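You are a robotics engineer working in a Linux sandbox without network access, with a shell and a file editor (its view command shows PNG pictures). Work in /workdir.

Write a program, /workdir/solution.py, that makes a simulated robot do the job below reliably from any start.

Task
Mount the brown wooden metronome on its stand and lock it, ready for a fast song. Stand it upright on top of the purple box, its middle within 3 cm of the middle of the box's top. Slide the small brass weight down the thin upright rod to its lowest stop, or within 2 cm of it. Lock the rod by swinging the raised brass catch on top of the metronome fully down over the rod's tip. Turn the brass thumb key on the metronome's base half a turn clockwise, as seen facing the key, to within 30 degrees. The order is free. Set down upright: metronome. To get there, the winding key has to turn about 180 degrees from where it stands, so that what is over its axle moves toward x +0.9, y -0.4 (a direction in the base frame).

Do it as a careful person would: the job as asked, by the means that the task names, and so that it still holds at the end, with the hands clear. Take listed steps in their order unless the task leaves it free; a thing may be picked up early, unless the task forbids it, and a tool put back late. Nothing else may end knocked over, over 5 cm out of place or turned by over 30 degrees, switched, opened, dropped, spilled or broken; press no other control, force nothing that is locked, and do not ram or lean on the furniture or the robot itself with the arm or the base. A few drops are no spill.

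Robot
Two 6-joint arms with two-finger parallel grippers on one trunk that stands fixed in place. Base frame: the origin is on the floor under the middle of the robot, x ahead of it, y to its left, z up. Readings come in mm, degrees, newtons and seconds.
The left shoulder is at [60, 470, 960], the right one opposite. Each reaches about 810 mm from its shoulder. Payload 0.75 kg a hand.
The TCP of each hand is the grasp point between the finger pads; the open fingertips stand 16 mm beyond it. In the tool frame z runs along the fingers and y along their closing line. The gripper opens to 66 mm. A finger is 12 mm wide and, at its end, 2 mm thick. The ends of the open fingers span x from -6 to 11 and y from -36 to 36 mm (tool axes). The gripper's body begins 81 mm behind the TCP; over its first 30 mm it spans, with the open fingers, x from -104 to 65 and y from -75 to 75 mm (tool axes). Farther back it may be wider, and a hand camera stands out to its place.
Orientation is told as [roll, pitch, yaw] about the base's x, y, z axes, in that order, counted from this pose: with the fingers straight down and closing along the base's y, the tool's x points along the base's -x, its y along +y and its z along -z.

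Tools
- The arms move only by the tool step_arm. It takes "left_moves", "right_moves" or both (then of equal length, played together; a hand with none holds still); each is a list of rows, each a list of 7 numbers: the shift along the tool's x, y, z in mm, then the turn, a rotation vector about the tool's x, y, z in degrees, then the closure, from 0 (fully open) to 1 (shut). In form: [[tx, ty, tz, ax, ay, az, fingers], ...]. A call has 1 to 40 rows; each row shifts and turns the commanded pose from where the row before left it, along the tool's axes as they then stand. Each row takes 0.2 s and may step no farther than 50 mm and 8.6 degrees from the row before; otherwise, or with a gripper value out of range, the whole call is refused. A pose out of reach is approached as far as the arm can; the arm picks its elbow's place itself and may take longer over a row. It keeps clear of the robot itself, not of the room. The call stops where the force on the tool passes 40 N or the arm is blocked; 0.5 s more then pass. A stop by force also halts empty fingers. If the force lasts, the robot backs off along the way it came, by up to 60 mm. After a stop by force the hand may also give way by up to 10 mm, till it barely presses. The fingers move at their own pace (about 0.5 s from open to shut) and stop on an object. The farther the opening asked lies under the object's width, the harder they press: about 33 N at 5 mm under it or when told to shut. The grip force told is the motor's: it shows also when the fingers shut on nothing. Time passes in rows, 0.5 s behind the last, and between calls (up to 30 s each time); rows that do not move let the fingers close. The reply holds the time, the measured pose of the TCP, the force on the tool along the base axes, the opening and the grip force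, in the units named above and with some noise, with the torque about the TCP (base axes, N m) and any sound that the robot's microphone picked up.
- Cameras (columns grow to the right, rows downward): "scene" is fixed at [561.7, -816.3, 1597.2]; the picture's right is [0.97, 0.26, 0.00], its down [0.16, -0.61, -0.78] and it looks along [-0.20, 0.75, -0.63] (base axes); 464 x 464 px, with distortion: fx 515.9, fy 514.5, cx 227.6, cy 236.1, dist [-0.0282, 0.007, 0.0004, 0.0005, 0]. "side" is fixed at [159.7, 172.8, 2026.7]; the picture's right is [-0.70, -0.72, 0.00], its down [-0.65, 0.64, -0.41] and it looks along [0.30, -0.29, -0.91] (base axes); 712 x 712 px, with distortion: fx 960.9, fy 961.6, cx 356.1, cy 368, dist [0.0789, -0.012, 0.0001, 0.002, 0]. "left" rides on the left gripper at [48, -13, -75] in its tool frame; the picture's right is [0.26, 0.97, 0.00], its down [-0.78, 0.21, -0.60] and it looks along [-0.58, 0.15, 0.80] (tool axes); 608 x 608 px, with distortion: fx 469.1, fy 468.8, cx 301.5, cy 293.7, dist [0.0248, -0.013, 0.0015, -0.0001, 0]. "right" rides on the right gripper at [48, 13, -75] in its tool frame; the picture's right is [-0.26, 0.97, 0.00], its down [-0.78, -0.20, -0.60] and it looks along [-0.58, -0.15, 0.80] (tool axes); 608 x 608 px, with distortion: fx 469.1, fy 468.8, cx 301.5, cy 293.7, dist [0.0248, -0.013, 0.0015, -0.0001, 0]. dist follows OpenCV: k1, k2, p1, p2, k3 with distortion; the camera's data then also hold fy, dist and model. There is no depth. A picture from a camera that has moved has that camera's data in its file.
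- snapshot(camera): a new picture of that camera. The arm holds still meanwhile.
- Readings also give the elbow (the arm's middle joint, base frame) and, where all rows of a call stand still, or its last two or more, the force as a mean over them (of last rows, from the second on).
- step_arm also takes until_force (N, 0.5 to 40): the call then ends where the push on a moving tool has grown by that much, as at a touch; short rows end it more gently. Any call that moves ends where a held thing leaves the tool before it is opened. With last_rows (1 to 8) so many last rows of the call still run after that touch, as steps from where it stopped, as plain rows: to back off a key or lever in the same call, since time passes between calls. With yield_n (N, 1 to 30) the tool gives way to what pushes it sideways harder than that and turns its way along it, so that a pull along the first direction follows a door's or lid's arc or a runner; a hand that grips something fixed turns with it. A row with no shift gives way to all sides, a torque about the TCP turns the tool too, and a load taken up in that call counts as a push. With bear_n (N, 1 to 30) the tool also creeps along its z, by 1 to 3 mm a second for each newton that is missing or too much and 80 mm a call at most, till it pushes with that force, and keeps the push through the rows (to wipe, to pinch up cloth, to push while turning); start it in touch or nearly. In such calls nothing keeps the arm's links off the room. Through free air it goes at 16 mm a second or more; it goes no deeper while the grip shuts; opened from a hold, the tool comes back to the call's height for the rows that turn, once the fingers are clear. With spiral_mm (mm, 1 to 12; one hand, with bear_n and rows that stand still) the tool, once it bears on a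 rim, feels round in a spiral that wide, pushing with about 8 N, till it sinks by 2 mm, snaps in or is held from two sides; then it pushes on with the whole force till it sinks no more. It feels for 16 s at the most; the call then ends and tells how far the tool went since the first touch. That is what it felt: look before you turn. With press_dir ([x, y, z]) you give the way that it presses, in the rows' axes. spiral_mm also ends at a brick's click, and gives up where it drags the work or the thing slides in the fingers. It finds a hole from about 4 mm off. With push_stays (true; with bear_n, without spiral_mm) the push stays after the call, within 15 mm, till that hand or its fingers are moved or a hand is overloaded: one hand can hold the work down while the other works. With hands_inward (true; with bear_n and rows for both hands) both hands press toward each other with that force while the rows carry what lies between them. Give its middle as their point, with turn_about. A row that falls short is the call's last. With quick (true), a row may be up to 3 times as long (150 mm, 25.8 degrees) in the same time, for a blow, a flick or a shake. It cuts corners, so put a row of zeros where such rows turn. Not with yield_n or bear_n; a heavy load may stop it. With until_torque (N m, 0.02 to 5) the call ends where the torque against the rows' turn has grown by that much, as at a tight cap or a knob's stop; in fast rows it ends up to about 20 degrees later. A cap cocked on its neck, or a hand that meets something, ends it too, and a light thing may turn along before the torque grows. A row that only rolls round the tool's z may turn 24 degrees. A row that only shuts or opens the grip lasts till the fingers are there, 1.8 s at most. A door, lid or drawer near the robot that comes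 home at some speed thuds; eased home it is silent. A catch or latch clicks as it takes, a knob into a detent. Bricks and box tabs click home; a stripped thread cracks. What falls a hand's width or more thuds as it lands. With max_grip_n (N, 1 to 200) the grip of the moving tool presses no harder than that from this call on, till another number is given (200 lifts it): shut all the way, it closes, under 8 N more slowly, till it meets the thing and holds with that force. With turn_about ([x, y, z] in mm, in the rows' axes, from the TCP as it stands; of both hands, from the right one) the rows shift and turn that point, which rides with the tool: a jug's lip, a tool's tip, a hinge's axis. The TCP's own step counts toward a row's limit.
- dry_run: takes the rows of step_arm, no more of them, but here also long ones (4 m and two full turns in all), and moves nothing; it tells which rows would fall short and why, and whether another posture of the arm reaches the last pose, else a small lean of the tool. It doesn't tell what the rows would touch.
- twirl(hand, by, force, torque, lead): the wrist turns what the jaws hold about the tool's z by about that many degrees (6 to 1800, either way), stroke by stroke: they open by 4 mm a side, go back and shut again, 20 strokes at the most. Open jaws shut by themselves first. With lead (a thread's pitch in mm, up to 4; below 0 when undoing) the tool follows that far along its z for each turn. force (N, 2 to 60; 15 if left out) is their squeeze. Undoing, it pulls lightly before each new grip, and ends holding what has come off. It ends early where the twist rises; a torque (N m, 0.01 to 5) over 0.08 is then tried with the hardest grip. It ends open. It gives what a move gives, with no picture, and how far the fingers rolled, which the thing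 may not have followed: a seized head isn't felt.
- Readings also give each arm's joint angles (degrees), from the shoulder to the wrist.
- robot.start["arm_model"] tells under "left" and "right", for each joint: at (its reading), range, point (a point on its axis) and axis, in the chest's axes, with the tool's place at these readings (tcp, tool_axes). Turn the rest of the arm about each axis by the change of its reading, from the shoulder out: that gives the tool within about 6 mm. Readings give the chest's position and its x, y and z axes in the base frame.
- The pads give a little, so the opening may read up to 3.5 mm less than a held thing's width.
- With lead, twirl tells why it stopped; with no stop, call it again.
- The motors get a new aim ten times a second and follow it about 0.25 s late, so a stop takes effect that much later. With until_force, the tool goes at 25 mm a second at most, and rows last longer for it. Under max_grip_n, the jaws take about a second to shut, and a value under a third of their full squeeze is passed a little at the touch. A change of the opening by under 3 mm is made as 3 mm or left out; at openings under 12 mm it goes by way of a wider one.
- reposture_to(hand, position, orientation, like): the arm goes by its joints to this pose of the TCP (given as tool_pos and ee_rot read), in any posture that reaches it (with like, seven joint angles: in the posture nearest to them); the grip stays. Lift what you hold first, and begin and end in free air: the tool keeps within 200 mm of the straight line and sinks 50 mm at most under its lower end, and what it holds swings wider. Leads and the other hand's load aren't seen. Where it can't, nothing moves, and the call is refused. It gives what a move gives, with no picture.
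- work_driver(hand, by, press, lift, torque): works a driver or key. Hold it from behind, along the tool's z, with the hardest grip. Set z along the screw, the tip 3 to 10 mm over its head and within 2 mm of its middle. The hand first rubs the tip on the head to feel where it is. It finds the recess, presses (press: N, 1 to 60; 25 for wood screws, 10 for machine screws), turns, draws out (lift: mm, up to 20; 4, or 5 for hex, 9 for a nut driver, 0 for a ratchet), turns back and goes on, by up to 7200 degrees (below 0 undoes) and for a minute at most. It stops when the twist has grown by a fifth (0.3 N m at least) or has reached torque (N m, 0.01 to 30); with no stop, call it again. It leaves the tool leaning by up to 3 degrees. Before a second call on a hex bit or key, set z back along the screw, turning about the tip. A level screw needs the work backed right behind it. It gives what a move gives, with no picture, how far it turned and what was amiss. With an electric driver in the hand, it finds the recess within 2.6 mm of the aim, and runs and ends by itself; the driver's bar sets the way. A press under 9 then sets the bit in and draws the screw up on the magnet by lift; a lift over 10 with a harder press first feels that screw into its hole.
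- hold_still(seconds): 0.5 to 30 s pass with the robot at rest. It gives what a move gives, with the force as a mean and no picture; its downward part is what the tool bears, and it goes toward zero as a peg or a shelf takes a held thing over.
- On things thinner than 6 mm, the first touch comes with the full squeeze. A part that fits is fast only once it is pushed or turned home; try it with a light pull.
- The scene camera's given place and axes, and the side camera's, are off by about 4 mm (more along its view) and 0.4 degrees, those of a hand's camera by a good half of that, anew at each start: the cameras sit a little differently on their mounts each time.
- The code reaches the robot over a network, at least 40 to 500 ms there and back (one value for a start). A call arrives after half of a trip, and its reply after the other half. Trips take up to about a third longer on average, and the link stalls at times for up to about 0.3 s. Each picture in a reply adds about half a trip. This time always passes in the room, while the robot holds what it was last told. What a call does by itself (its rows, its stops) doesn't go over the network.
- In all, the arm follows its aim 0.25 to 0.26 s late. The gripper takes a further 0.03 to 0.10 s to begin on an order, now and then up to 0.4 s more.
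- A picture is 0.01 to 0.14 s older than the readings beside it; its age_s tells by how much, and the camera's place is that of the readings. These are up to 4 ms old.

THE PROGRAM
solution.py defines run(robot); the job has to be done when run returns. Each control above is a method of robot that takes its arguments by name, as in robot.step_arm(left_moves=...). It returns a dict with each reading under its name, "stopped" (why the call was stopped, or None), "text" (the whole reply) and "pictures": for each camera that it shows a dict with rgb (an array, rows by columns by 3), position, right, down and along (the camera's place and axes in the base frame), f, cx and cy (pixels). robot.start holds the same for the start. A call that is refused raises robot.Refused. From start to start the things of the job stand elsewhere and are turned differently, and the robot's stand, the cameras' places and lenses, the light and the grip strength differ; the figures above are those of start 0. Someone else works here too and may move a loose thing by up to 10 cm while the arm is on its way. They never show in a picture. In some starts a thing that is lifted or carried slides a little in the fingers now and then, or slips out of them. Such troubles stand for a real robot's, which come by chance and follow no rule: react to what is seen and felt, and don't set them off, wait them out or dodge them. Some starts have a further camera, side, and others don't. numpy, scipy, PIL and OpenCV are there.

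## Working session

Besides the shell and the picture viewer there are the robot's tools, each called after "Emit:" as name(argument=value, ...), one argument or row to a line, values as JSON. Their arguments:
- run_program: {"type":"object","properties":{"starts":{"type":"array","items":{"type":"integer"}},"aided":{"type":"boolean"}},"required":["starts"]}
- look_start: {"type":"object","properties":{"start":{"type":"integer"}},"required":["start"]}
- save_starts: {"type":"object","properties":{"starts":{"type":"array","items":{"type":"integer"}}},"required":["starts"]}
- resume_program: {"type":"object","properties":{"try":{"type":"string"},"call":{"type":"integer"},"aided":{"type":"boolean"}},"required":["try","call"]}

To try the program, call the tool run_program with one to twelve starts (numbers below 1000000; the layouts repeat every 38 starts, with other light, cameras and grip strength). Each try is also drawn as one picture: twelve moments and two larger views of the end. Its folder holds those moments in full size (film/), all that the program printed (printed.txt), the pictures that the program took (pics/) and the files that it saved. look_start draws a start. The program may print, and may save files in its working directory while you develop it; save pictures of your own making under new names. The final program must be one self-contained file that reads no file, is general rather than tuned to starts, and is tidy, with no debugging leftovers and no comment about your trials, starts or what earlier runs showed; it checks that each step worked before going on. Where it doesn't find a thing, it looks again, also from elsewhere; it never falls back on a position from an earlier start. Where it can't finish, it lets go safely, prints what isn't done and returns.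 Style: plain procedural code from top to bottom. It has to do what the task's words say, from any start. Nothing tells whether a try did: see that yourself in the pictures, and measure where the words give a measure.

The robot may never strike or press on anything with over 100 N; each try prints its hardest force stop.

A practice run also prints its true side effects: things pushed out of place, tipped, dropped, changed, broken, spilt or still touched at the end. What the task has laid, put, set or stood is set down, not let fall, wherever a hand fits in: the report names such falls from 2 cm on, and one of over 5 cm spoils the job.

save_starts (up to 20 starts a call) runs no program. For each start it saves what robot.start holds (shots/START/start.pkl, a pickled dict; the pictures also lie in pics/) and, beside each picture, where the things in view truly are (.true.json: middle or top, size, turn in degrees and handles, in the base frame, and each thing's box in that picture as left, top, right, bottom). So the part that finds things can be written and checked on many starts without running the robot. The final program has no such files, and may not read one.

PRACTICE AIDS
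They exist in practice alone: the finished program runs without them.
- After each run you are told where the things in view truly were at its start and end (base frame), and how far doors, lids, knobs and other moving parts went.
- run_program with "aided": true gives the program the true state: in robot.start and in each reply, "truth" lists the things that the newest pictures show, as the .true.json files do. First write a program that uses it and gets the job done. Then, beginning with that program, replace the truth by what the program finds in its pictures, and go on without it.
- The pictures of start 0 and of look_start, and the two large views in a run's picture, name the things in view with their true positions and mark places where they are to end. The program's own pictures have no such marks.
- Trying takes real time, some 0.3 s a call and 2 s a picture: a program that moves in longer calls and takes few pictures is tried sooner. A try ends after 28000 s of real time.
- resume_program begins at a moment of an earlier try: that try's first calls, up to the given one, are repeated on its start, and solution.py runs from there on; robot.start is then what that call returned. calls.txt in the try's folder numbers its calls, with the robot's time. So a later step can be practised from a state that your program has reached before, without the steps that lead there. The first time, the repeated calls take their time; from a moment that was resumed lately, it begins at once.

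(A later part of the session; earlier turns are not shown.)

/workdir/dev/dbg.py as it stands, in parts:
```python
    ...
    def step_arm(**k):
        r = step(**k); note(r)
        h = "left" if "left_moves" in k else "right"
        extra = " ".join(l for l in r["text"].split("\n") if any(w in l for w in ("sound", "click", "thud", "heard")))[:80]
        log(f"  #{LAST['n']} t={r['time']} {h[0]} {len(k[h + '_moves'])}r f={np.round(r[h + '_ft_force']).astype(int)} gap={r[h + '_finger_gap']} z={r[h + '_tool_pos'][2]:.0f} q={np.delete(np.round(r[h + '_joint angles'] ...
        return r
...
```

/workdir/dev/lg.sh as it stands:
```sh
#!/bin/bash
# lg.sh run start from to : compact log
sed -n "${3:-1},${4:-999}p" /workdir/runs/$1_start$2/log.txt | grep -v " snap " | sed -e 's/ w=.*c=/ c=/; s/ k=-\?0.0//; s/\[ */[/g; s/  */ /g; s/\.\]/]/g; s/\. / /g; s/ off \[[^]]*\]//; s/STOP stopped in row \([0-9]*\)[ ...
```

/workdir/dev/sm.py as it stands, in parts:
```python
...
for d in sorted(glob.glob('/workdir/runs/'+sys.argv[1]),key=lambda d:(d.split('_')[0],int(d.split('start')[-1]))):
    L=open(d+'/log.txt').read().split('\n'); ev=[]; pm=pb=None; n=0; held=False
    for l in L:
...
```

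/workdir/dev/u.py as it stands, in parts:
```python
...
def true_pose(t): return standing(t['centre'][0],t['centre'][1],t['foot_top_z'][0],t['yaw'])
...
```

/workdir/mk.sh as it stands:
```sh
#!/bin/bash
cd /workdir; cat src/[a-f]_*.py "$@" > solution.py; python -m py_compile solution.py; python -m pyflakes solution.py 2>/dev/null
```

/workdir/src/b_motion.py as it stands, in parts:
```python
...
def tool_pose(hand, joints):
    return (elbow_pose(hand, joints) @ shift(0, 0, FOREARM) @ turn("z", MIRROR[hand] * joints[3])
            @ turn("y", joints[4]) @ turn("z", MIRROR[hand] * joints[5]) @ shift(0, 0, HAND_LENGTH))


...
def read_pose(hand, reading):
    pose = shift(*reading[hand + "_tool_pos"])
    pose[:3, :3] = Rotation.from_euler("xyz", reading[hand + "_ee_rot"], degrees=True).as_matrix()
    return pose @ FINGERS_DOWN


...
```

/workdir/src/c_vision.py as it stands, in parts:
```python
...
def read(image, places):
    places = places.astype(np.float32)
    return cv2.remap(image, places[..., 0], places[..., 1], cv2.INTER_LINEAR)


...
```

Emit:
run_program(
  starts=[80,85,87,88,90,101,107,109,111,113,82,89],
  aided=true,
)

```text
start 80: the program ran to its end; ended at 225 s after 90 calls; force stops 0; side effects: none; picture: runs/013_start80/film.png
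truly, at the start (base frame, mm): metronome middle [396.0, -116.0, 993.0], turned -30.0 degrees; pedal box middle [571.0, 78.0, 912.0], turned -102.0 degrees; metronome weight middle [382.0, -140.0, 1033.0], slid to 45.0 (shut 0.0, open 90.0); metronome catch middle [388.0, -130.0, 1119.0], turned to 80.0 degrees (shut 0.0, open 80.0); winding key middle [386.0, -182.0, 910.0], turned to -0.0 degrees (shut 0.0, open 360.0); metronome pendulum middle [382.0, -139.0, 1018.0], turned to 0.0 degrees (shut -28.0, open 28.0)
truly, at the end (base frame, mm): metronome middle [574.0, 87.0, 1057.0], turned -80.0 degrees; pedal box middle [571.0, 78.0, 912.0], turned -102.0 degrees; metronome weight middle [547.0, 82.0, 1053.0], slid to -0.0 (shut 0.0, open 90.0); metronome catch middle [547.0, 82.0, 1164.0], turned to -0.0 degrees (shut 0.0, open 80.0); winding key middle [517.0, 51.0, 975.0], turned to 179.4 degrees (shut 0.0, open 360.0)
truly, parts that move: metronome weight slides from 0 (shut) to 90 (open) mm: 45 at the start, -0 to 45 on the way, -0 at the end; metronome catch turns from 0 (shut) to 80 (open) degrees: 80 at the start, -0 to 80 on the way, -0 at the end; winding key turns from 0 (shut) to 360 (open) degrees: -0 at the start, -0 to 179.4 on the way, 179.4 at the end; metronome pendulum turns from -28 (shut) to 28 (open) degrees: 0 at the start, -0.4 to 0.4 on the way, 0.4 at the end
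The carry step did not work; looking again.
Done.

start 85: the program ran to its end; ended at 295 s after 152 calls; force stops 34, the hardest at 40 N; side effects: none; picture: runs/013_start85/film.png
truly, at the start (base frame, mm): metronome middle [362.0, -190.0, 993.0], turned -138.0 degrees; pedal box middle [527.0, 121.0, 912.0], turned 40.0 degrees; metronome weight middle [343.0, -169.0, 1033.0], slid to 45.0 (shut 0.0, open 90.0); metronome catch middle [351.0, -178.0, 1119.0], turned to 80.0 degrees (shut 0.0, open 80.0); winding key middle [302.0, -160.0, 910.0], turned to -0.0 degrees (shut 0.0, open 360.0); metronome pendulum middle [344.0, -170.0, 1018.0], turned to 0.0 degrees (shut -28.0, open 28.0)
truly, at the end (base frame, mm): metronome middle [400.0, -144.0, 993.0], turned -138.0 degrees; pedal box middle [527.0, 121.0, 912.0], turned 40.0 degrees; metronome weight middle [382.0, -122.0, 1030.0], slid to 42.4 (shut 0.0, open 90.0); metronome catch middle [382.0, -124.0, 1100.0], turned to -0.0 degrees (shut 0.0, open 80.0); winding key middle [340.0, -114.0, 910.0], turned to -0.0 degrees (shut 0.0, open 360.0); metronome pendulum middle [382.0, -123.0, 1018.0], turned to -0.2 degrees (shut -28.0, open 28.0)
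truly, parts that move: metronome weight slides from 0 (shut) to 90 (open) mm: 45 at the start, 42.4 to 45 on the way, 42.4 at the end; metronome catch turns from 0 (shut) to 80 (open) degrees: 80 at the start, -0 to 80 on the way, -0 at the end; winding key turns from 0 (shut) to 360 (open) degrees: -0 at the start, -0 to -0 on the way, -0 at the end; metronome pendulum turns from -28 (shut) to 28 (open) degrees: 0 at the start, -0.4 to 0.1 on the way, -0.2 at the end
The carry step did not work; looking again.
The carry step did not work; looking again.
The carry step did not work; looking again.
The carry step did not work; looking again.
Not done: carry, weight, key

start 87: the program ran to its end; ended at 410 s after 187 calls; force stops 26, the hardest at 40 N; side effects: none; picture: runs/013_start87/film.png
truly, at the start (base frame, mm): metronome middle [439.0, -131.0, 993.0], turned -145.0 degrees; pedal box middle [545.0, 57.0, 912.0], turned -41.0 degrees; metronome weight middle [423.0, -108.0, 1033.0], slid to 45.0 (shut 0.0, open 90.0); metronome catch middle [430.0, -118.0, 1119.0], turned to 80.0 degrees (shut 0.0, open 80.0); winding key middle [383.0, -95.0, 910.0], turned to -0.0 degrees (shut 0.0, open 360.0); metronome pendulum middle [423.0, -109.0, 1018.0], turned to 0.0 degrees (shut -28.0, open 28.0)
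truly, at the end (base frame, mm): metronome middle [547.0, 56.0, 1057.0], turned -112.0 degrees; pedal box middle [545.0, 57.0, 912.0], turned -42.0 degrees; metronome weight middle [521.0, 66.0, 1053.0], slid to -0.0 (shut 0.0, open 90.0); metronome catch middle [522.0, 66.0, 1164.0], turned to -0.0 degrees (shut 0.0, open 80.0); winding key middle [480.0, 56.0, 975.0], turned to 174.8 degrees (shut 0.0, open 360.0)
truly, parts that move: metronome weight slides from 0 (shut) to 90 (open) mm: 45 at the start, -0 to 45 on the way, -0 at the end; metronome catch turns from 0 (shut) to 80 (open) degrees: 80 at the start, -0 to 80 on the way, -0 at the end; winding key turns from 0 (shut) to 360 (open) degrees: -0 at the start, -2.8 to 174.8 on the way, 174.8 at the end; metronome pendulum turns from -28 (shut) to 28 (open) degrees: 0 at the start, -0.4 to 0.4 on the way, 0.4 at the end
The carry step did not work; looking again.
The carry step did not work; looking again.
The carry step did not work; looking again.
Done.

start 88: the program ran to its end; ended at 323 s after 135 calls; force stops 0; side effects: none; picture: runs/013_start88/film.png
truly, at the start (base frame, mm): metronome middle [511.0, -174.0, 993.0], turned -108.0 degrees; pedal box middle [630.0, 183.0, 912.0], turned 5.0 degrees; metronome weight middle [484.0, -165.0, 1033.0], slid to 45.0 (shut 0.0, open 90.0); metronome catch middle [495.0, -169.0, 1119.0], turned to 80.0 degrees (shut 0.0, open 80.0); winding key middle [444.0, -178.0, 910.0], turned to -0.0 degrees (shut 0.0, open 360.0); metronome pendulum middle [485.0, -166.0, 1018.0], turned to 0.0 degrees (shut -28.0, open 28.0)
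truly, at the end (base frame, mm): metronome middle [628.0, 184.0, 1057.0], turned -66.0 degrees; pedal box middle [630.0, 183.0, 912.0], turned 5.0 degrees; metronome weight middle [602.0, 172.0, 1053.0], slid to -0.0 (shut 0.0, open 90.0); metronome catch middle [603.0, 173.0, 1164.0], turned to -0.0 degrees (shut 0.0, open 80.0); winding key middle [581.0, 136.0, 975.0], turned to 178.9 degrees (shut 0.0, open 360.0); metronome pendulum middle [603.0, 173.0, 1083.0], turned to 0.4 degrees (shut -28.0, open 28.0)
truly, parts that move: metronome weight slides from 0 (shut) to 90 (open) mm: 45 at the start, -0 to 45 on the way, -0 at the end; metronome catch turns from 0 (shut) to 80 (open) degrees: 80 at the start, -0 to 80 on the way, -0 at the end; winding key turns from 0 (shut) to 360 (open) degrees: -0 at the start, -0.1 to 178.9 on the way, 178.9 at the end; metronome pendulum turns from -28 (shut) to 28 (open) degrees: 0 at the start, -0.4 to 0.4 on the way, 0.4 at the end
The metronome slipped from the hand.
The carry step did not work; looking again.
Done.

start 90: the program ran to its end; ended at 206 s after 91 calls; force stops 0; side effects: none; picture: runs/013_start90/film.png
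truly, at the start (base frame, mm): metronome middle [557.0, -126.0, 993.0], turned 42.0 degrees; pedal box middle [485.0, 183.0, 912.0], turned 140.0 degrees; metronome weight middle [576.0, -147.0, 1033.0], slid to 45.0 (shut 0.0, open 90.0); metronome catch middle [568.0, -138.0, 1119.0], turned to 80.0 degrees (shut 0.0, open 80.0); winding key middle [617.0, -155.0, 910.0], turned to -0.0 degrees (shut 0.0, open 360.0); metronome pendulum middle [575.0, -146.0, 1018.0], turned to 0.0 degrees (shut -28.0, open 28.0)
truly, at the end (base frame, mm): metronome middle [486.0, 172.0, 1057.0], turned -156.0 degrees; pedal box middle [485.0, 183.0, 912.0], turned 140.0 degrees; metronome weight middle [474.0, 197.0, 1053.0], slid to -0.0 (shut 0.0, open 90.0); metronome catch middle [475.0, 197.0, 1164.0], turned to -0.0 degrees (shut 0.0, open 80.0); winding key middle [438.0, 219.0, 975.0], turned to 179.2 degrees (shut 0.0, open 360.0); metronome pendulum middle [474.0, 196.0, 1083.0], turned to 0.4 degrees (shut -28.0, open 28.0)
truly, parts that move: metronome weight slides from 0 (shut) to 90 (open) mm: 45 at the start, -0 to 45 on the way, -0 at the end; metronome catch turns from 0 (shut) to 80 (open) degrees: 80 at the start, -0 to 80 on the way, -0 at the end; winding key turns from 0 (shut) to 360 (open) degrees: -0 at the start, -0.1 to 179.2 on the way, 179.2 at the end; metronome pendulum turns from -28 (shut) to 28 (open) degrees: 0 at the start, -0.2 to 0.4 on the way, 0.4 at the end
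Done.

start 101: the program ran to its end; ended at 203 s after 86 calls; force stops 0; side effects: none; picture: runs/013_start101/film.png
truly, at the start (base frame, mm): metronome middle [409.0, -66.0, 993.0], turned -42.0 degrees; pedal box middle [612.0, 41.0, 912.0], turned -12.0 degrees; metronome weight middle [390.0, -87.0, 1033.0], slid to 45.0 (shut 0.0, open 90.0); metronome catch middle [398.0, -78.0, 1119.0], turned to 80.0 degrees (shut 0.0, open 80.0); winding key middle [386.0, -129.0, 910.0], turned to -0.0 degrees (shut 0.0, open 360.0); metronome pendulum middle [391.0, -86.0, 1018.0], turned to 0.0 degrees (shut -28.0, open 28.0)
truly, at the end (base frame, mm): metronome middle [611.0, 38.0, 1057.0], turned -29.0 degrees; pedal box middle [612.0, 41.0, 912.0], turned -12.0 degrees; metronome weight middle [598.0, 13.0, 1053.0], slid to -0.0 (shut 0.0, open 90.0); metronome catch middle [598.0, 15.0, 1164.0], turned to -0.0 degrees (shut 0.0, open 80.0); winding key middle [603.0, -28.0, 975.0], turned to 179.4 degrees (shut 0.0, open 360.0)
truly, parts that move: metronome weight slides from 0 (shut) to 90 (open) mm: 45 at the start, -0 to 45 on the way, -0 at the end; metronome catch turns from 0 (shut) to 80 (open) degrees: 80 at the start, -0 to 80 on the way, -0 at the end; winding key turns from 0 (shut) to 360 (open) degrees: -0 at the start, -0 to 179.4 on the way, 179.4 at the end; metronome pendulum turns from -28 (shut) to 28 (open) degrees: 0 at the start, 0 to 0.4 on the way, 0.4 at the end
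The carry step did not work; looking again.
Done.

start 107: the program ran to its end; ended at 263 s after 117 calls; force stops 0; side effects: none; picture: runs/013_start107/film.png
truly, at the start (base frame, mm): metronome middle [505.0, -20.0, 993.0], turned 25.0 degrees; pedal box middle [550.0, 382.0, 912.0], turned -178.0 degrees; metronome weight middle [517.0, -45.0, 1033.0], slid to 45.0 (shut 0.0, open 90.0); metronome catch middle [512.0, -35.0, 1119.0], turned to 80.0 degrees (shut 0.0, open 80.0); winding key middle [554.0, -66.0, 910.0], turned to -0.0 degrees (shut 0.0, open 360.0)
truly, at the end (base frame, mm): metronome middle [548.0, 384.0, 1057.0], turned -65.0 degrees; pedal box middle [550.0, 382.0, 912.0], turned -178.0 degrees; metronome weight middle [523.0, 371.0, 1053.0], slid to -0.0 (shut 0.0, open 90.0); metronome catch middle [523.0, 372.0, 1164.0], turned to -0.0 degrees (shut 0.0, open 80.0); winding key middle [502.0, 334.0, 975.0], turned to 179.0 degrees (shut 0.0, open 360.0); metronome pendulum middle [524.0, 371.0, 1083.0], turned to 0.4 degrees (shut -28.0, open 28.0)
truly, parts that move: metronome weight slides from 0 (shut) to 90 (open) mm: 45 at the start, -0 to 45 on the way, -0 at the end; metronome catch turns from 0 (shut) to 80 (open) degrees: 80 at the start, -0 to 80 on the way, -0 at the end; winding key turns from 0 (shut) to 360 (open) degrees: -0 at the start, -0.1 to 179 on the way, 179 at the end; metronome pendulum turns from -28 (shut) to 28 (open) degrees: 0 at the start, -0.4 to 0.4 on the way, 0.4 at the end
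Done.

start 109: the program ran to its end; ended at 148 s after 72 calls; force stops 2, the hardest at 40 N; side effects: metronome is still touched; picture: runs/013_start109/film.png
truly, at the start (base frame, mm): metronome middle [353.0, -22.0, 993.0], turned 96.0 degrees; pedal box middle [502.0, -12.0, 912.0], turned 93.0 degrees; metronome weight middle [381.0, -19.0, 1033.0], slid to 45.0 (shut 0.0, open 90.0); metronome catch middle [369.0, -20.0, 1119.0], turned to 80.0 degrees (shut 0.0, open 80.0); winding key middle [412.0, 9.0, 910.0], turned to -0.0 degrees (shut 0.0, open 360.0)
truly, at the end (base frame, mm): metronome middle [496.0, -16.0, 1057.0], turned 153.0 degrees; pedal box middle [501.0, -13.0, 912.0], turned 93.0 degrees; metronome weight middle [508.0, 9.0, 1096.0], slid to 42.7 (shut 0.0, open 90.0); metronome catch middle [507.0, 7.0, 1165.0], turned to -0.0 degrees (shut 0.0, open 80.0); winding key middle [503.0, 53.0, 976.0], turned to 0.0 degrees (shut 0.0, open 360.0); metronome pendulum middle [508.0, 8.0, 1084.0], turned to 0.0 degrees (shut -28.0, open 28.0)
truly, parts that move: metronome weight slides from 0 (shut) to 90 (open) mm: 45 at the start, 42.7 to 45 on the way, 42.7 at the end; metronome catch turns from 0 (shut) to 80 (open) degrees: 80 at the start, -0 to 80 on the way, -0 at the end; winding key turns from 0 (shut) to 360 (open) degrees: -0 at the start, -0 to -0 on the way, 0 at the end; metronome pendulum turns from -28 (shut) to 28 (open) degrees: 0 at the start, -0.4 to 0.4 on the way, 0 at the end
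STUCK

start 111: the program ran to its end; ended at 283 s after 135 calls; force stops 0; side effects: none; picture: runs/013_start111/film.png
truly, at the start (base frame, mm): metronome middle [464.0, -33.0, 993.0], turned 81.0 degrees; pedal box middle [616.0, 11.0, 912.0], turned 150.0 degrees; metronome weight middle [491.0, -37.0, 1033.0], slid to 45.0 (shut 0.0, open 90.0); metronome catch middle [480.0, -36.0, 1119.0], turned to 80.0 degrees (shut 0.0, open 80.0); winding key middle [529.0, -18.0, 910.0], turned to -0.0 degrees (shut 0.0, open 360.0)
truly, at the end (base frame, mm): metronome middle [612.0, 11.0, 1057.0], turned -145.0 degrees; pedal box middle [616.0, 11.0, 912.0], turned 150.0 degrees; metronome weight middle [596.0, 34.0, 1053.0], slid to -0.0 (shut 0.0, open 90.0); metronome catch middle [597.0, 33.0, 1164.0], turned to -0.0 degrees (shut 0.0, open 80.0); winding key middle [556.0, 47.0, 975.0], turned to 179.0 degrees (shut 0.0, open 360.0)
truly, parts that move: metronome weight slides from 0 (shut) to 90 (open) mm: 45 at the start, -0 to 45 on the way, -0 at the end; metronome catch turns from 0 (shut) to 80 (open) degrees: 80 at the start, -0 to 80 on the way, -0 at the end; winding key turns from 0 (shut) to 360 (open) degrees: -0 at the start, -0.1 to 179 on the way, 179 at the end; metronome pendulum turns from -28 (shut) to 28 (open) degrees: 0 at the start, -0.4 to 0.4 on the way, 0.4 at the end
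The metronome slipped from the hand.
The carry step did not work; looking again.
Done.

start 113: the program ran to its end; ended at 163 s after 73 calls; force stops 0; side effects: none; picture: runs/013_start113/film.png
truly, at the start (base frame, mm): metronome middle [372.0, -130.0, 993.0], turned 164.0 degrees; pedal box middle [587.0, -52.0, 912.0], turned 138.0 degrees; metronome weight middle [380.0, -103.0, 1033.0], slid to 45.0 (shut 0.0, open 90.0); metronome catch middle [377.0, -114.0, 1119.0], turned to 80.0 degrees (shut 0.0, open 80.0); winding key middle [365.0, -63.0, 910.0], turned to -0.0 degrees (shut 0.0, open 360.0); metronome pendulum middle [380.0, -104.0, 1018.0], turned to 0.0 degrees (shut -28.0, open 28.0)
truly, at the end (base frame, mm): metronome middle [586.0, -56.0, 1057.0], turned -151.0 degrees; pedal box middle [587.0, -52.0, 912.0], turned 138.0 degrees; metronome weight middle [572.0, -32.0, 1053.0], slid to -0.0 (shut 0.0, open 90.0); metronome catch middle [573.0, -32.0, 1164.0], turned to -0.0 degrees (shut 0.0, open 80.0); winding key middle [534.0, -14.0, 975.0], turned to 179.0 degrees (shut 0.0, open 360.0)
truly, parts that move: metronome weight slides from 0 (shut) to 90 (open) mm: 45 at the start, -0 to 45 on the way, -0 at the end; metronome catch turns from 0 (shut) to 80 (open) degrees: 80 at the start, -0 to 80 on the way, -0 at the end; winding key turns from 0 (shut) to 360 (open) degrees: -0 at the start, -0.1 to 179 on the way, 179 at the end; metronome pendulum turns from -28 (shut) to 28 (open) degrees: 0 at the start, -0.1 to 0.4 on the way, 0.4 at the end
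Done.

start 82: the program ran to its end; ended at 233 s after 110 calls; force stops 0; side effects: none; picture: runs/013_start82/film.png
truly, at the start (base frame, mm): metronome middle [524.0, -205.0, 993.0], turned 81.0 degrees; pedal box middle [544.0, 77.0, 912.0], turned 13.0 degrees; metronome weight middle [552.0, -210.0, 1033.0], slid to 45.0 (shut 0.0, open 90.0); metronome catch middle [540.0, -208.0, 1119.0], turned to 80.0 degrees (shut 0.0, open 80.0); winding key middle [590.0, -191.0, 910.0], turned to -0.0 degrees (shut 0.0, open 360.0); metronome pendulum middle [551.0, -209.0, 1018.0], turned to 0.0 degrees (shut -28.0, open 28.0)
truly, at the end (base frame, mm): metronome middle [545.0, 79.0, 1057.0], turned -145.0 degrees; pedal box middle [544.0, 77.0, 912.0], turned 13.0 degrees; metronome weight middle [529.0, 102.0, 1059.0], slid to 6.0 (shut 0.0, open 90.0); metronome catch middle [529.0, 101.0, 1164.0], turned to -0.0 degrees (shut 0.0, open 80.0); winding key middle [489.0, 115.0, 975.0], turned to 178.9 degrees (shut 0.0, open 360.0); metronome pendulum middle [529.0, 101.0, 1083.0], turned to 0.4 degrees (shut -28.0, open 28.0)
truly, parts that move: metronome weight slides from 0 (shut) to 90 (open) mm: 45 at the start, 6 to 45 on the way, 6 at the end; metronome catch turns from 0 (shut) to 80 (open) degrees: 80 at the start, -0 to 80 on the way, -0 at the end; winding key turns from 0 (shut) to 360 (open) degrees: -0 at the start, -0.1 to 178.9 on the way, 178.9 at the end; metronome pendulum turns from -28 (shut) to 28 (open) degrees: 0 at the start, -0.4 to 0.4 on the way, 0.4 at the end
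The metronome slipped from the hand.
The carry step did not work; looking again.
The metronome slipped from the hand.
The carry step did not work; looking again.
Done.

start 89: the program ran to its end; ended at 232 s after 96 calls; force stops 0; side effects: none; picture: runs/013_start89/film.png
truly, at the start (base frame, mm): metronome middle [423.0, 4.0, 993.0], turned 25.0 degrees; pedal box middle [552.0, 290.0, 912.0], turned 22.0 degrees; metronome weight middle [435.0, -21.0, 1033.0], slid to 45.0 (shut 0.0, open 90.0); metronome catch middle [430.0, -11.0, 1119.0], turned to 80.0 degrees (shut 0.0, open 80.0); winding key middle [472.0, -42.0, 910.0], turned to -0.0 degrees (shut 0.0, open 360.0)
truly, at the end (base frame, mm): metronome middle [556.0, 282.0, 1057.0], turned -144.0 degrees; pedal box middle [552.0, 290.0, 912.0], turned 22.0 degrees; metronome weight middle [539.0, 304.0, 1053.0], slid to -0.0 (shut 0.0, open 90.0); metronome catch middle [540.0, 304.0, 1164.0], turned to -0.0 degrees (shut 0.0, open 80.0); winding key middle [499.0, 318.0, 975.0], turned to 179.9 degrees (shut 0.0, open 360.0); metronome pendulum middle [540.0, 303.0, 1083.0], turned to 0.4 degrees (shut -28.0, open 28.0)
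truly, parts that move: metronome weight slides from 0 (shut) to 90 (open) mm: 45 at the start, -0 to 45 on the way, -0 at the end; metronome catch turns from 0 (shut) to 80 (open) degrees: 80 at the start, -0 to 80 on the way, -0 at the end; winding key turns from 0 (shut) to 360 (open) degrees: -0 at the start, -0 to 179.9 on the way, 179.9 at the end; metronome pendulum turns from -28 (shut) to 28 (open) degrees: 0 at the start, -0.4 to 0.4 on the way, 0.4 at the end
Done.
```

```bash
cd /workdir; sed -i 's/n=0; held=False/n=0; held=was=False/' dev/sm.py; python dev/sm.py '01[23]*'; grep -h -B1 -A3 "left the" runs/013*/log.txt | grep -v snap | sed 's/\[ */[/g; s/  */ /g; s/ B \[[^]]*\]//; s/ k=[^ ]*//' | cut -c1-190
```

```text
012_38 L0 67 off 1 z1057  t0 w=-0.0 c=-0.0 k=184.9 p=0.4 | S
012_40 L2 67 off 2 z1057  t0 w=-0.0 c=-0.0 k=179.1 p=0.4 | S
012_42 L4 45  | S #30stop #31stop #32stop #33stop #34stop #35stop #36stop #37stop #38stop #39stop #40stop #41stop #42stop #43stop #44stop
012_46 L8 96 off 5 z1057  t0 w=-0.0 c=-0.0 k=173.0 p=0.4 | S
012_50 L12 71  | S #39sight0.54/1312 S #56stop #57stop #58stop #59stop #60stop #61stop #62stop #63stop #64stop #65stop #66stop #67stop #68stop
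012_52 L14 63  | S #29dz-5.2 #48stop #49stop #50stop #51stop #52stop #53stop #54stop #55stop #56stop #57stop #58stop #59stop #60stop #61stop
012_57 L19 146 off 5 z1057  t0 w=-0.0 c=-0.0 k=173.5 p=0.4 | S
012_66 L28 89 off 7 z1057  t0 w=-0.0 c=-0.0 k=174.3 p=0.4 | S #79M[ 6 10 0]
012_69 L31 78  | S #71stop #72stop #73stop #74stop #75stop #76stop #77stop #78stop
012_74 L36 115 off 4 z1057  t0 w=-0.0 c=-0.0 k=175.0 p=0.4 | S #54dz11.3
013_80 L4 90 off 9 z1057  t0 w=-0.0 c=-0.0 k=179.4 p=0.4 | S #29M[19 -7 0] #30M[16 -1 0] #34sight0.59/1143 S
013_82 L6 110 off 2 z1057  t0 w=6.0 c=-0.0 k=178.9 p=0.4 | S #32dz36.5F #37left #37dz63.8F S #55left S #80dz5.5
013_85 L9 152 off 294 z993  t0 w=42.4 c=-0.0 k=-0.0 p=-0.2 | S #30stop #31stop #32stop #33stop #34stop #35stop #36stop #37stop #38stop S #64stop #65stop #66stop #67stop #68stop
013_87 L11 187 off 2 z1057  t0 w=-0.0 c=-0.0 k=174.8 p=0.4 | S #27stop #28stop #29stop #30stop #31stop #32stop #33stop #34stop S #57stop #58stop #59stop #60stop #61stop #62stop
013_88 L12 135 off 2 z1057  t0 w=-0.0 c=-0.0 k=178.9 p=0.4 | S #50left #55dz36.3F #60dz45.9F #62dz42.8F #67dz36.0F #71dz60.9F #72M[ 22 30 -19] S
013_89 L13 96 off 9 z1057  t0 w=-0.0 c=-0.0 k=179.9 p=0.4 | S #37dz-7.5
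013_90 L14 91 off 11 z1057  t0 w=-0.0 c=-0.0 k=179.2 p=0.4 | S
013_101 L25 86 off 3 z1057  t0 w=-0.0 c=-0.0 k=179.4 p=0.4 | S #25M[ 15 -19 0] #26M[ 10 -21 0] #30sight0.54/543 S
013_107 L31 117 off 3 z1057  t0 w=-0.0 c=-0.0 k=179.0 p=0.4 | S
013_109 L33 72  | S #33dz-5.7 #50left #55dz40.4F #60dz42.5F #64stop #66stop #67dz44.6F #72dz43.5F
013_111 L35 135 off 4 z1057  t0 w=-0.0 c=-0.0 k=179.0 p=0.4 | S #49left #55dz35.4F #57dz39.1F #63dz37.0F #69dz38.8F #71dz42.6F #72left S
013_113 L37 73 off 4 z1057  t0 w=-0.0 c=-0.0 k=179.0 p=0.4 | S
 #49 t=100.9 r 2r f=[-9 -8 1] gap=50.4 z=1117 q=[37 16 95 -56 -31 50] | M [490 -24 1058] y153 t0 w=44.9 c=-0.0 p=-0.3 
 #50 t=103.2 r 5r f=[-1 0 0] gap=33.3 z=1156 q=[38 14 91 -61 -28 57] | M [487 -24 1058] y152 t0 w=43.0 c=0.0 p=-0.4 STOP stopped in row 5 (right hand): the held thing left the tool; the comm
 #51 t=105.8 r 10r f=[-24 -11 -8] gap=33.1 z=1158 q=[28 33 61 -88 -64 86] | M [496 -16 1058] y-177 t0 w=43.0 c=-0.0 p=-0.4 
--
 #48 t=96.4 r 2r f=[-6 -14 0] gap=48.6 z=1074 q=[64 15 88 -62 46 74] | M [423 -31 993] y109 t0 w=44.9 c=-0.0 p=0.2 
 #49 t=98.5 r 11r f=[0 1 -1] gap=33.2 z=1113 q=[64 13 83 -57 49 68] | M [422 -36 996] y109 t1 w=43.9 c=-0.0 p=0.2 STOP stopped in row 5 (right hand): the held thing left the tool; the comman
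 #50 t=100.3 r 6r f=[-6 -14 -14] gap=33.2 z=1154 q=[64 12 76 -53 54 60] | M [424 -38 1037] y108 t0 w=43.9 c=-0.0 p=0.2 
 #51 t=104.7 r 19r f=[-19 -12 -14] gap=32.7 z=1147 q=[35 19 65 52 68 -71] | M [425 -36 1041] y-175 t1 w=43.8 c=-0.0 p=-0.2 
--
set_down False dz 42.6
 #72 t=155.2 r 9r f=[-3 -2 -2] gap=0.0 z=1143 q=[38 24 61 54 61 -70] | M [444 19 993] y-175 t0 w=29.9 c=-0.0 p=0.3 STOP stopped in row 5 (right hand): the held thing left the tool; the comma
 #73 t=156.5 r 2r f=[0 1 0] gap=65.9 z=1143 q=[38 24 61 54 61 -70] | M [444 19 993] y-175 t0 w=29.9 c=-0.0 p=0.3 
 #74 t=160.9 r 19r f=[17 8 3] gap=65.9 z=1112 q=[18 9 89 64 72 -94] | M [444 19 993] y-175 t0 w=29.9 c=-0.0 p=0.3 
 #75 t=161.8 r 2r f=[15 7 1] gap=65.9 z=1112 q=[18 9 89 64 72 -94] | M [444 19 993] y-175 t0 w=29.9 c=-0.0 p=0.3 
--
compare #36 scB0.92 siB0.96 err [-2. 3.] [98. -135.] cams [3. 7. 2. -5.]
 #37 t=73.4 r 20r f=[1 1 0] gap=0.0 z=1127 q=[32 14 77 55 64 -74] | M [415 -93 993] y-177 t0 w=25.0 c=-0.0 p=-0.4 STOP stopped in row 6 (right hand): the held thing left the tool; the comman
set_down False dz 63.8
 #38 t=75.0 r 2r f=[2 0 1] gap=66.1 z=1127 q=[32 14 77 55 64 -74] | M [415 -93 993] y-177 t0 w=25.0 c=-0.0 p=-0.4 
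 #39 t=79.4 r 19r f=[17 5 3] gap=66.1 z=1102 q=[9 5 94 59 80 -94] | M [415 -93 993] y-177 t0 w=25.0 c=-0.0 p=-0.4 
--
 #54 t=112.8 l 2r f=[-10 12 1] gap=50.2 z=1058 q=[47 32 82 -67 -46 56] | M [415 -93 993] y-177 t0 w=25.0 c=-0.0 p=0.1 
 #55 t=115.7 l 10r f=[-3 3 -2] gap=0.0 z=1130 q=[48 27 76 -75 -42 68] | M [414 -95 993] y-175 t0 w=6.3 c=-0.0 p=-0.1 STOP stopped in row 9 (left hand): the held thing left the tool; the comm
 #56 t=117.0 l 2r f=[-2 1 -1] gap=65.7 z=1130 q=[48 27 76 -75 -42 68] | M [414 -95 993] y-175 t0 w=6.3 c=-0.0 p=-0.1 
 #57 t=121.6 l 20r f=[14 -11 -4] gap=65.7 z=1062 q=[34 16 110 -66 -63 45] | M [414 -95 993] y-175 t0 w=6.3 c=-0.0 p=-0.1 
 #58 t=122.6 l 2r f=[13 -10 -4] gap=65.7 z=1062 q=[34 16 110 -66 -63 45] | M [414 -95 993] y-175 t0 w=6.3 c=-0.0 p=-0.1 
--
 #49 t=112.8 l 4r f=[0 0 -14] gap=50.1 z=1067 q=[71 36 70 -89 72 105] | M [419 -35 1014] y-94 t0 w=44.9 c=-0.0 p=-0.0 
 #50 t=114.7 l 26r f=[0 0 1] gap=34.3 z=1088 q=[67 30 77 -92 67 109] | M [426 -16 999] y-92 t7 w=37.2 c=-0.0 p=-0.4 STOP stopped in row 4 (left hand): the held thing left the tool; the comma
 #51 t=120.1 l 24r f=[-18 10 -7] gap=33.3 z=1157 q=[35 18 83 -100 36 110] | M [605 180 1060] y-92 t3 w=37.1 c=-0.0 p=-0.4 
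```

```bash
cd /workdir && for s in 82 88 109 111; do echo == $s; grep -h PLAN runs/013_start$s/log.txt | sed 's/ weight.*//; s/|.*//' | cut -c1-110 | grep -v "PLAN \(catch\|weight\|key\|$\)"; done; dev/lg.sh 013 82 30 50 | cut -c1-120; python - <<'EOF'
import pickle,glob,numpy as np
for f in sorted(glob.glob('/workdir/runs/01[23]*/moves.pkl')):
    M=pickle.load(open(f,'rb')); out=[]; cur=[]
    for i,m in enumerate(M):
        if m['load']:
            if not cur: cur=[M[i-1]['gap']]
            cur.append(m['gap'])
        elif cur: out.append(f"{cur[0]:.1f}>{cur[1]:.1f}>{cur[-1]:.1f}"); cur=[]
    print(f.split('/')[-2][9:],*out,end=' | ')
EOF
```

```text
== 82
PLAN carry:r30@-180->tab[420. -60.]-177(1.0) carry:l10@0->box[543.  80.]-162(0.9)
PLAN carry:l0@0->box[542.  80.]-162(0.9)
PLAN carry:l10@0->box[541.  79.]-146(0.8)
PLAN
PLAN
== 88
PLAN carry:r30@0->tab[420. -30.]-92(1.0) carry:l0@0->box[630. 182.]-92(0.8)
PLAN carry:l0@0->box[631. 184.]-93(0.8)
PLAN carry:l0@-90->box[631. 185.]-68(0.6)
PLAN
PLAN
== 109
PLAN carry:l20@90->box[499.  -9.]156(0.7) carry:r0@-180->box[499.  -9.]-174(0.8)
PLAN carry:r0@-180->box[502.  -6.]-177(0.9)
== 111
PLAN carry:r20@-90->tab[420. -26.]110(0.7) carry:r30@-180->tab[420. -26.]-175(1.0) carry:l0@0->box[616.  17.]-
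PLAN carry:r30@-180->tab[421. -28.]-176(1.0) carry:l0@0->box[615.  16.]-146(0.9)
PLAN carry:l0@0->box[614.  15.]-145(0.9)
PLAN
PLAN
compare #21 scB0.92 siB0.96 scM0.91 siM0.80 err [-3 3] [-5 3] cams [3 7 2 -5]
 #22 r 4r f=[-8 -10 -2] gap=66.1 z=1082 q=[55 6 99 -67 58 92] | M [524 -205 993] y81 t0 B [544 77] c=-0.0 p=0.0 
 #23 r 2r f=[6 6 4] gap=66.1 z=1081 q=[55 6 99 -67 58 92] | M [524 -205 993] y81 t0 B [544 77] c=-0.0 p=0.0 
 #24 r 2r f=[2 3 -3] gap=66.1 z=1080 q=[55 6 99 -67 58 92] | M [524 -205 993] y81 t0 B [544 77] c=-0.0 p=0.0 
 #25 r 8r f=[-10 -10 -4] gap=66.1 z=1077 q=[49 11 94 -66 53 88] | M [524 -205 993] y81 t0 B [544 77] c=-0.0 p=0.0 
 #26 r 2r f=[-10 -12 0] gap=49.0 z=1078 q=[49 11 93 -66 53 88] | M [524 -204 993] y81 t0 B [544 77] c=-0.0 p=-0.3 
 #27 r 4r f=[1 -2 -14] gap=49.0 z=1096 q=[49 10 90 -63 55 84] | M [523 -204 1010] y81 t1 B [544 77] c=-0.0 p=-0.2 
 #28 r 22r f=[-20 -10 -13] gap=32.7 z=1147 q=[32 14 72 52 67 -69] | M [422 -60 1039] y179 t2 B [544 77] c=-0.0 p=-0.4 
compare #30 scB0.92 siB0.96 err [-3 3] [98 -142] cams [3 7 2 -5]
 #31 r 20r f=[10 2 31] gap=32.7 z=1099 q=[32 13 86 63 58 -85] | M [422 -59 994] y179 t2 B [544 77] c=-0.0 p=-0.4 
 #32 r 12r f=[1 -6 30] gap=32.7 z=1099 q=[32 13 87 64 58 -86] | M [422 -58 994] y179 t2 B [544 77] c=-0.0 p=-0.4 
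set_down False dz 36.5
 #33 r 10r f=[-19 -12 -14] gap=32.7 z=1154 q=[35 16 68 50 65 -65] | M [423 -49 1046] y179 t7 B [544 77] c=-0.0 p=-0.4 
 #34 r 3r f=[19 15 1] gap=32.7 z=1146 q=[32 15 72 52 67 -70] | M [422 -67 1038] y-179 t4 B [544 77] c=-0.0 p=-0.4 
compare #36 scB0.92 siB0.96 err [-2 3] [98 -135] cams [3 7 2 -5]
 #37 r 20r f=[1 1 0] gap=0.0 z=1127 q=[32 14 77 55 64 -74] | M [415 -93 993] y-177 t0 B [544 77] c=-0.0 p=-0.4 STOP6 hel
38 47.4>47.4>47.4 | 40 47.2>47.2>47.2 | 42 | 46 47.8>47.8>47.6 54.6>54.6>54.6 | 50 54.8>54.8>54.8 | 52 55.0>55.0>55.0 | 57 47.7>47.7>47.7 54.7>54.7>54.7 49.0>49.0>49.0 48.6>48.6>48.6 | 66 47.7>47.7>47.7 46.8>46.8>46.8 | 69 49.7>49.7>49.4 47.8>47.8>47.5 | 74 49.5>49.5>49.5 50.2>50.2>48.0 48.4>48.4>48.2 | 101 54.8>54.8>54.8 | 107 49.7>49.9>49.7 48.2>48.2>48.4 46.9>46.9>46.9 | 109 54.7>54.7>54.7 | 111 54.8>54.8>54.8 48.6>33.2>0.0 46.7>46.7>46.4 | 113 54.6>54.6>54.6 | 80 54.6>54.6>54.6 | 82 49.0>49.0>0.0 50.2>0.0>0.0 47.9>47.9>46.0 | 85 47.4>47.4>47.0 47.8>47.8>47.2 47.7>47.7>47.5 47.0>47.0>46.9 | 87 47.4>47.4>47.3 47.4>47.4>47.4 47.1>47.1>46.8 54.7>54.7>54.7 47.3>47.3>47.3 | 88 47.7>47.7>47.7 50.1>50.1>2.1 54.7>54.7>54.7 | 89 48.3>48.3>48.1 54.8>54.8>54.8 | 90 54.7>54.7>54.7 54.7>54.7>54.7 | 
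```

```bash
cd /workdir && ls runs/013_start82 | grep -v fit_; sed -n 24,29p runs/013_start82/calls.txt | cut -c1-300; cat runs/013_start82/printed.txt | head; python - <<'EOF'
import pickle,glob,numpy as np
np.set_printoptions(suppress=True,precision=1,linewidth=200)
exec(open('/workdir/dev/u.py').read())
for f in sorted(glob.glob('/workdir/runs/01[23]*/moves.pkl')):
    M=pickle.load(open(f,'rb')); out=[]
    for i,m in enumerate(M):
        if m['load'] and not M[i-1]['load'] and M[i-1]['gap']<53 and M[i-1]['truth']:
            p=M[i-1]; T=tool_pose(p['hand'],p['read']+p['offsets']); L=inv(true_pose(p['truth']))@T
            end=next((x for x in M[i:] if not x['load']),M[-1]); k=M.index(end) if False else None
            g=[x['gap'] for x in M[i:i+4] if x['load']]
            print(f.split('/')[-2][9:],p['gap'],g[-1],'tcp',L[:3,3].round(),'pitch',round(math.degrees(-math.asin(L[2,2]))),'az',round(math.degrees(math.atan2(L[0,2],L[1,2]))),'roll',round(math.degrees(math.asin(L[2,1])),1))
EOF
```

```text
boxes.pkl
calls.txt
film
film.png
log.txt
moves.pkl
pics
printed.txt
sights.pkl
solution.py
24 48.6 s step_arm
25 50.8 s step_arm
26 52.5 s step_arm
27 53.9 s step_arm
28 58.9 s step_arm
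29 58.9 s snapshot
The metronome slipped from the hand.
The carry step did not work; looking again.
The metronome slipped from the hand.
The carry step did not work; looking again.
Done.
38 47.4 47.4 tcp [  2. -19. 192.] pitch 10 az 0 roll 0.3
40 47.2 47.2 tcp [ -3. -10. 188.] pitch 0 az 0 roll 0.1
46 47.8 47.6 tcp [  6.  14. 195.] pitch 30 az -178 roll -0.2
50 48.2 48.2 tcp [  2. -12. 193.] pitch 20 az 0 roll 0.4
57 47.7 47.7 tcp [ -2.  15. 193.] pitch 20 az 179 roll 0.4
57 49.0 49.0 tcp [  0.  11. 194.] pitch 30 az 177 roll 0.0
57 48.6 48.6 tcp [ -6. -11. 187.] pitch 0 az 1 roll -0.1
66 47.7 47.7 tcp [ -8.  -8. 195.] pitch 40 az 1 roll -0.2
66 46.8 46.8 tcp [ -8. -17. 188.] pitch 0 az 0 roll 0.3
69 49.7 49.4 tcp [  0.  15. 192.] pitch 20 az 180 roll -0.5
69 47.8 47.5 tcp [  1. -15. 188.] pitch 0 az -3 roll -0.1
69 47.0 47.0 tcp [  0. -16. 189.] pitch 0 az -2 roll -0.2
74 49.5 49.5 tcp [ -0.  14. 195.] pitch 40 az -177 roll -0.2
74 50.2 48.0 tcp [ -1.  -4. 194.] pitch 40 az -1 roll 0.5
74 48.4 48.2 tcp [  0.  -7. 188.] pitch 0 az -1 roll 0.8
107 49.7 49.7 tcp [ -1.  14. 192.] pitch 20 az 178 roll -0.0
107 48.2 48.4 tcp [  3. -17. 187.] pitch 0 az 3 roll -0.2
107 46.9 46.9 tcp [  4.  -7. 194.] pitch 20 az 3 roll -0.2
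109 50.4 32.9 tcp [  2.  12. 186.] pitch 0 az 180 roll 0.0
111 48.6 32.9 tcp [  5.  14. 193.] pitch 30 az 180 roll 0.1
111 46.7 46.4 tcp [ -2. -12. 186.] pitch 0 az 0 roll -0.3
82 49.0 32.7 tcp [  2.  21. 192.] pitch 30 az -180 roll 0.3
82 50.2 0.0 tcp [  3. -15. 186.] pitch 0 az -1 roll -0.2
82 47.9 46.0 tcp [  2. -14. 191.] pitch 10 az 2 roll -0.4
85 47.4 47.4 tcp [  3. -12. 187.] pitch 0 az 1 roll 0.2
85 47.8 47.7 tcp [  3. -15. 186.] pitch 0 az 2 roll 0.3
85 47.7 47.7 tcp [  2. -11. 188.] pitch 10 az 2 roll 0.5
85 47.0 47.0 tcp [  1. -11. 189.] pitch 10 az 2 roll 0.1
87 47.4 47.4 tcp [ -3.  -9. 188.] pitch 0 az 1 roll 0.2
87 47.4 47.4 tcp [ -3. -11. 186.] pitch 0 az 0 roll 0.4
87 47.1 47.1 tcp [ -4. -10. 187.] pitch 0 az -1 roll 0.4
87 47.3 47.3 tcp [ -6.  -7. 189.] pitch 10 az 1 roll 0.4
88 47.7 47.7 tcp [ -3.  -5. 196.] pitch 30 az -1 roll -0.1
88 50.1 33.2 tcp [ -3. -11. 186.] pitch 0 az -1 roll 0.1
89 48.3 48.1 tcp [  3.  13. 194.] pitch 30 az -173 roll 0.2
```

```bash
cd /workdir && cat > dev/e7.py <<'EOF'
def run(robot):
    r = robot.start; hand = "right" if r["right_finger_gap"] < 60 else "left"
    out = open("exp.txt", "w"); R = read_pose(hand, r)[:3, :3]
    def go(dzs, tag):
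        r = robot.step_arm(quick=True, **{hand + "_moves": [list(map(float, R.T @ (0, 0, dz))) + [0, 0, 0, 1] for dz in dzs]})
        m = [t for t in r["truth"] if t["name"] == "metronome"]
        print(tag, r["time"], "z", r[hand + "_tool_pos"][2], "gap", r[hand + "_finger_gap"], "grip", r[hand + "_grip_force"], m and (m[0]["centre"][2], m[0]["tilt"]), (r["stopped"] or "")[:60], file=out, flush=True)
        return r[hand + "_finger_gap"] > 40
    go([0] * 3, "still")
    for i in range(7):
        if not go([2] * 5, "slow"): return
    for a in (10, 20, 30, 45, 60):
        if not go([a, 0, 0], f"up{a}") or not go([-a / 4] * 4, "down"): return
EOF
./mk.sh dev/e7.py; sed -n 47,51p runs/013_start109/calls.txt
```

```text
47 97.0 s step_arm
48 99.2 s step_arm
49 100.9 s step_arm
50 103.2 s step_arm
51 105.8 s step_arm
```

Emit:
resume_program(
  try="013_start109",
  call=49,
  aided=true,
)

```text
start 109: the program ran to its end; ended at 112 s after 7 calls; force stops 0; side effects: metronome is still touched; picture: runs/014_start109/film.png
truly, at the start (base frame, mm): metronome middle [353.0, -22.0, 993.0], turned 96.0 degrees; pedal box middle [502.0, -12.0, 912.0], turned 93.0 degrees; metronome weight middle [381.0, -19.0, 1033.0], slid to 45.0 (shut 0.0, open 90.0); metronome catch middle [369.0, -20.0, 1119.0], turned to 80.0 degrees (shut 0.0, open 80.0); winding key middle [412.0, 9.0, 910.0], turned to -0.0 degrees (shut 0.0, open 360.0)
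truly, at the end (base frame, mm): metronome middle [487.0, -23.0, 1058.0], turned 156.0 degrees; pedal box middle [502.0, -12.0, 912.0], turned 93.0 degrees; metronome weight middle [498.0, 2.0, 1096.0], slid to 43.0 (shut 0.0, open 90.0); metronome catch middle [498.0, 1.0, 1165.0], turned to 0.0 degrees (shut 0.0, open 80.0); winding key middle [490.0, 44.0, 975.0], turned to 0.0 degrees (shut 0.0, open 360.0); metronome pendulum middle [498.0, 1.0, 1084.0], turned to 0.0 degrees (shut -28.0, open 28.0)
truly, parts that move: metronome weight slides from 0 (shut) to 90 (open) mm: 45 at the start, 43 to 45 on the way, 43 at the end; metronome catch turns from 0 (shut) to 80 (open) degrees: 80 at the start, -0 to 80 on the way, 0 at the end; winding key turns from 0 (shut) to 360 (open) degrees: -0 at the start, -0 to -0 on the way, 0 at the end; metronome pendulum turns from -28 (shut) to 28 (open) degrees: 0 at the start, -0.4 to 0.4 on the way, 0 at the end
```

```bash
cd /workdir && cat runs/014*/exp.txt
```

```text
still 102.2 z 1117.1 gap 50.4 grip 30.0 (1058.0, 0) 
slow 103.8 z 1117.6 gap 50.4 grip 29.7 (1058.0, 0) 
slow 105.4 z 1118.6 gap 50.4 grip 29.7 (1058.0, 1) 
slow 107.0 z 1121.8 gap 50.4 grip 29.6 (1061.0, 2) 
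slow 108.6 z 1126.4 gap 50.4 grip 30.2 (1065.0, 2) 
slow 110.2 z 1130.7 gap 50.4 grip 30.0 (1069.0, 3) 
slow 112.3 z 1154.2 gap 35.3 grip 29.3 (1058.0, 0) stopped in row 5 (right hand): the held thing left the tool;
```

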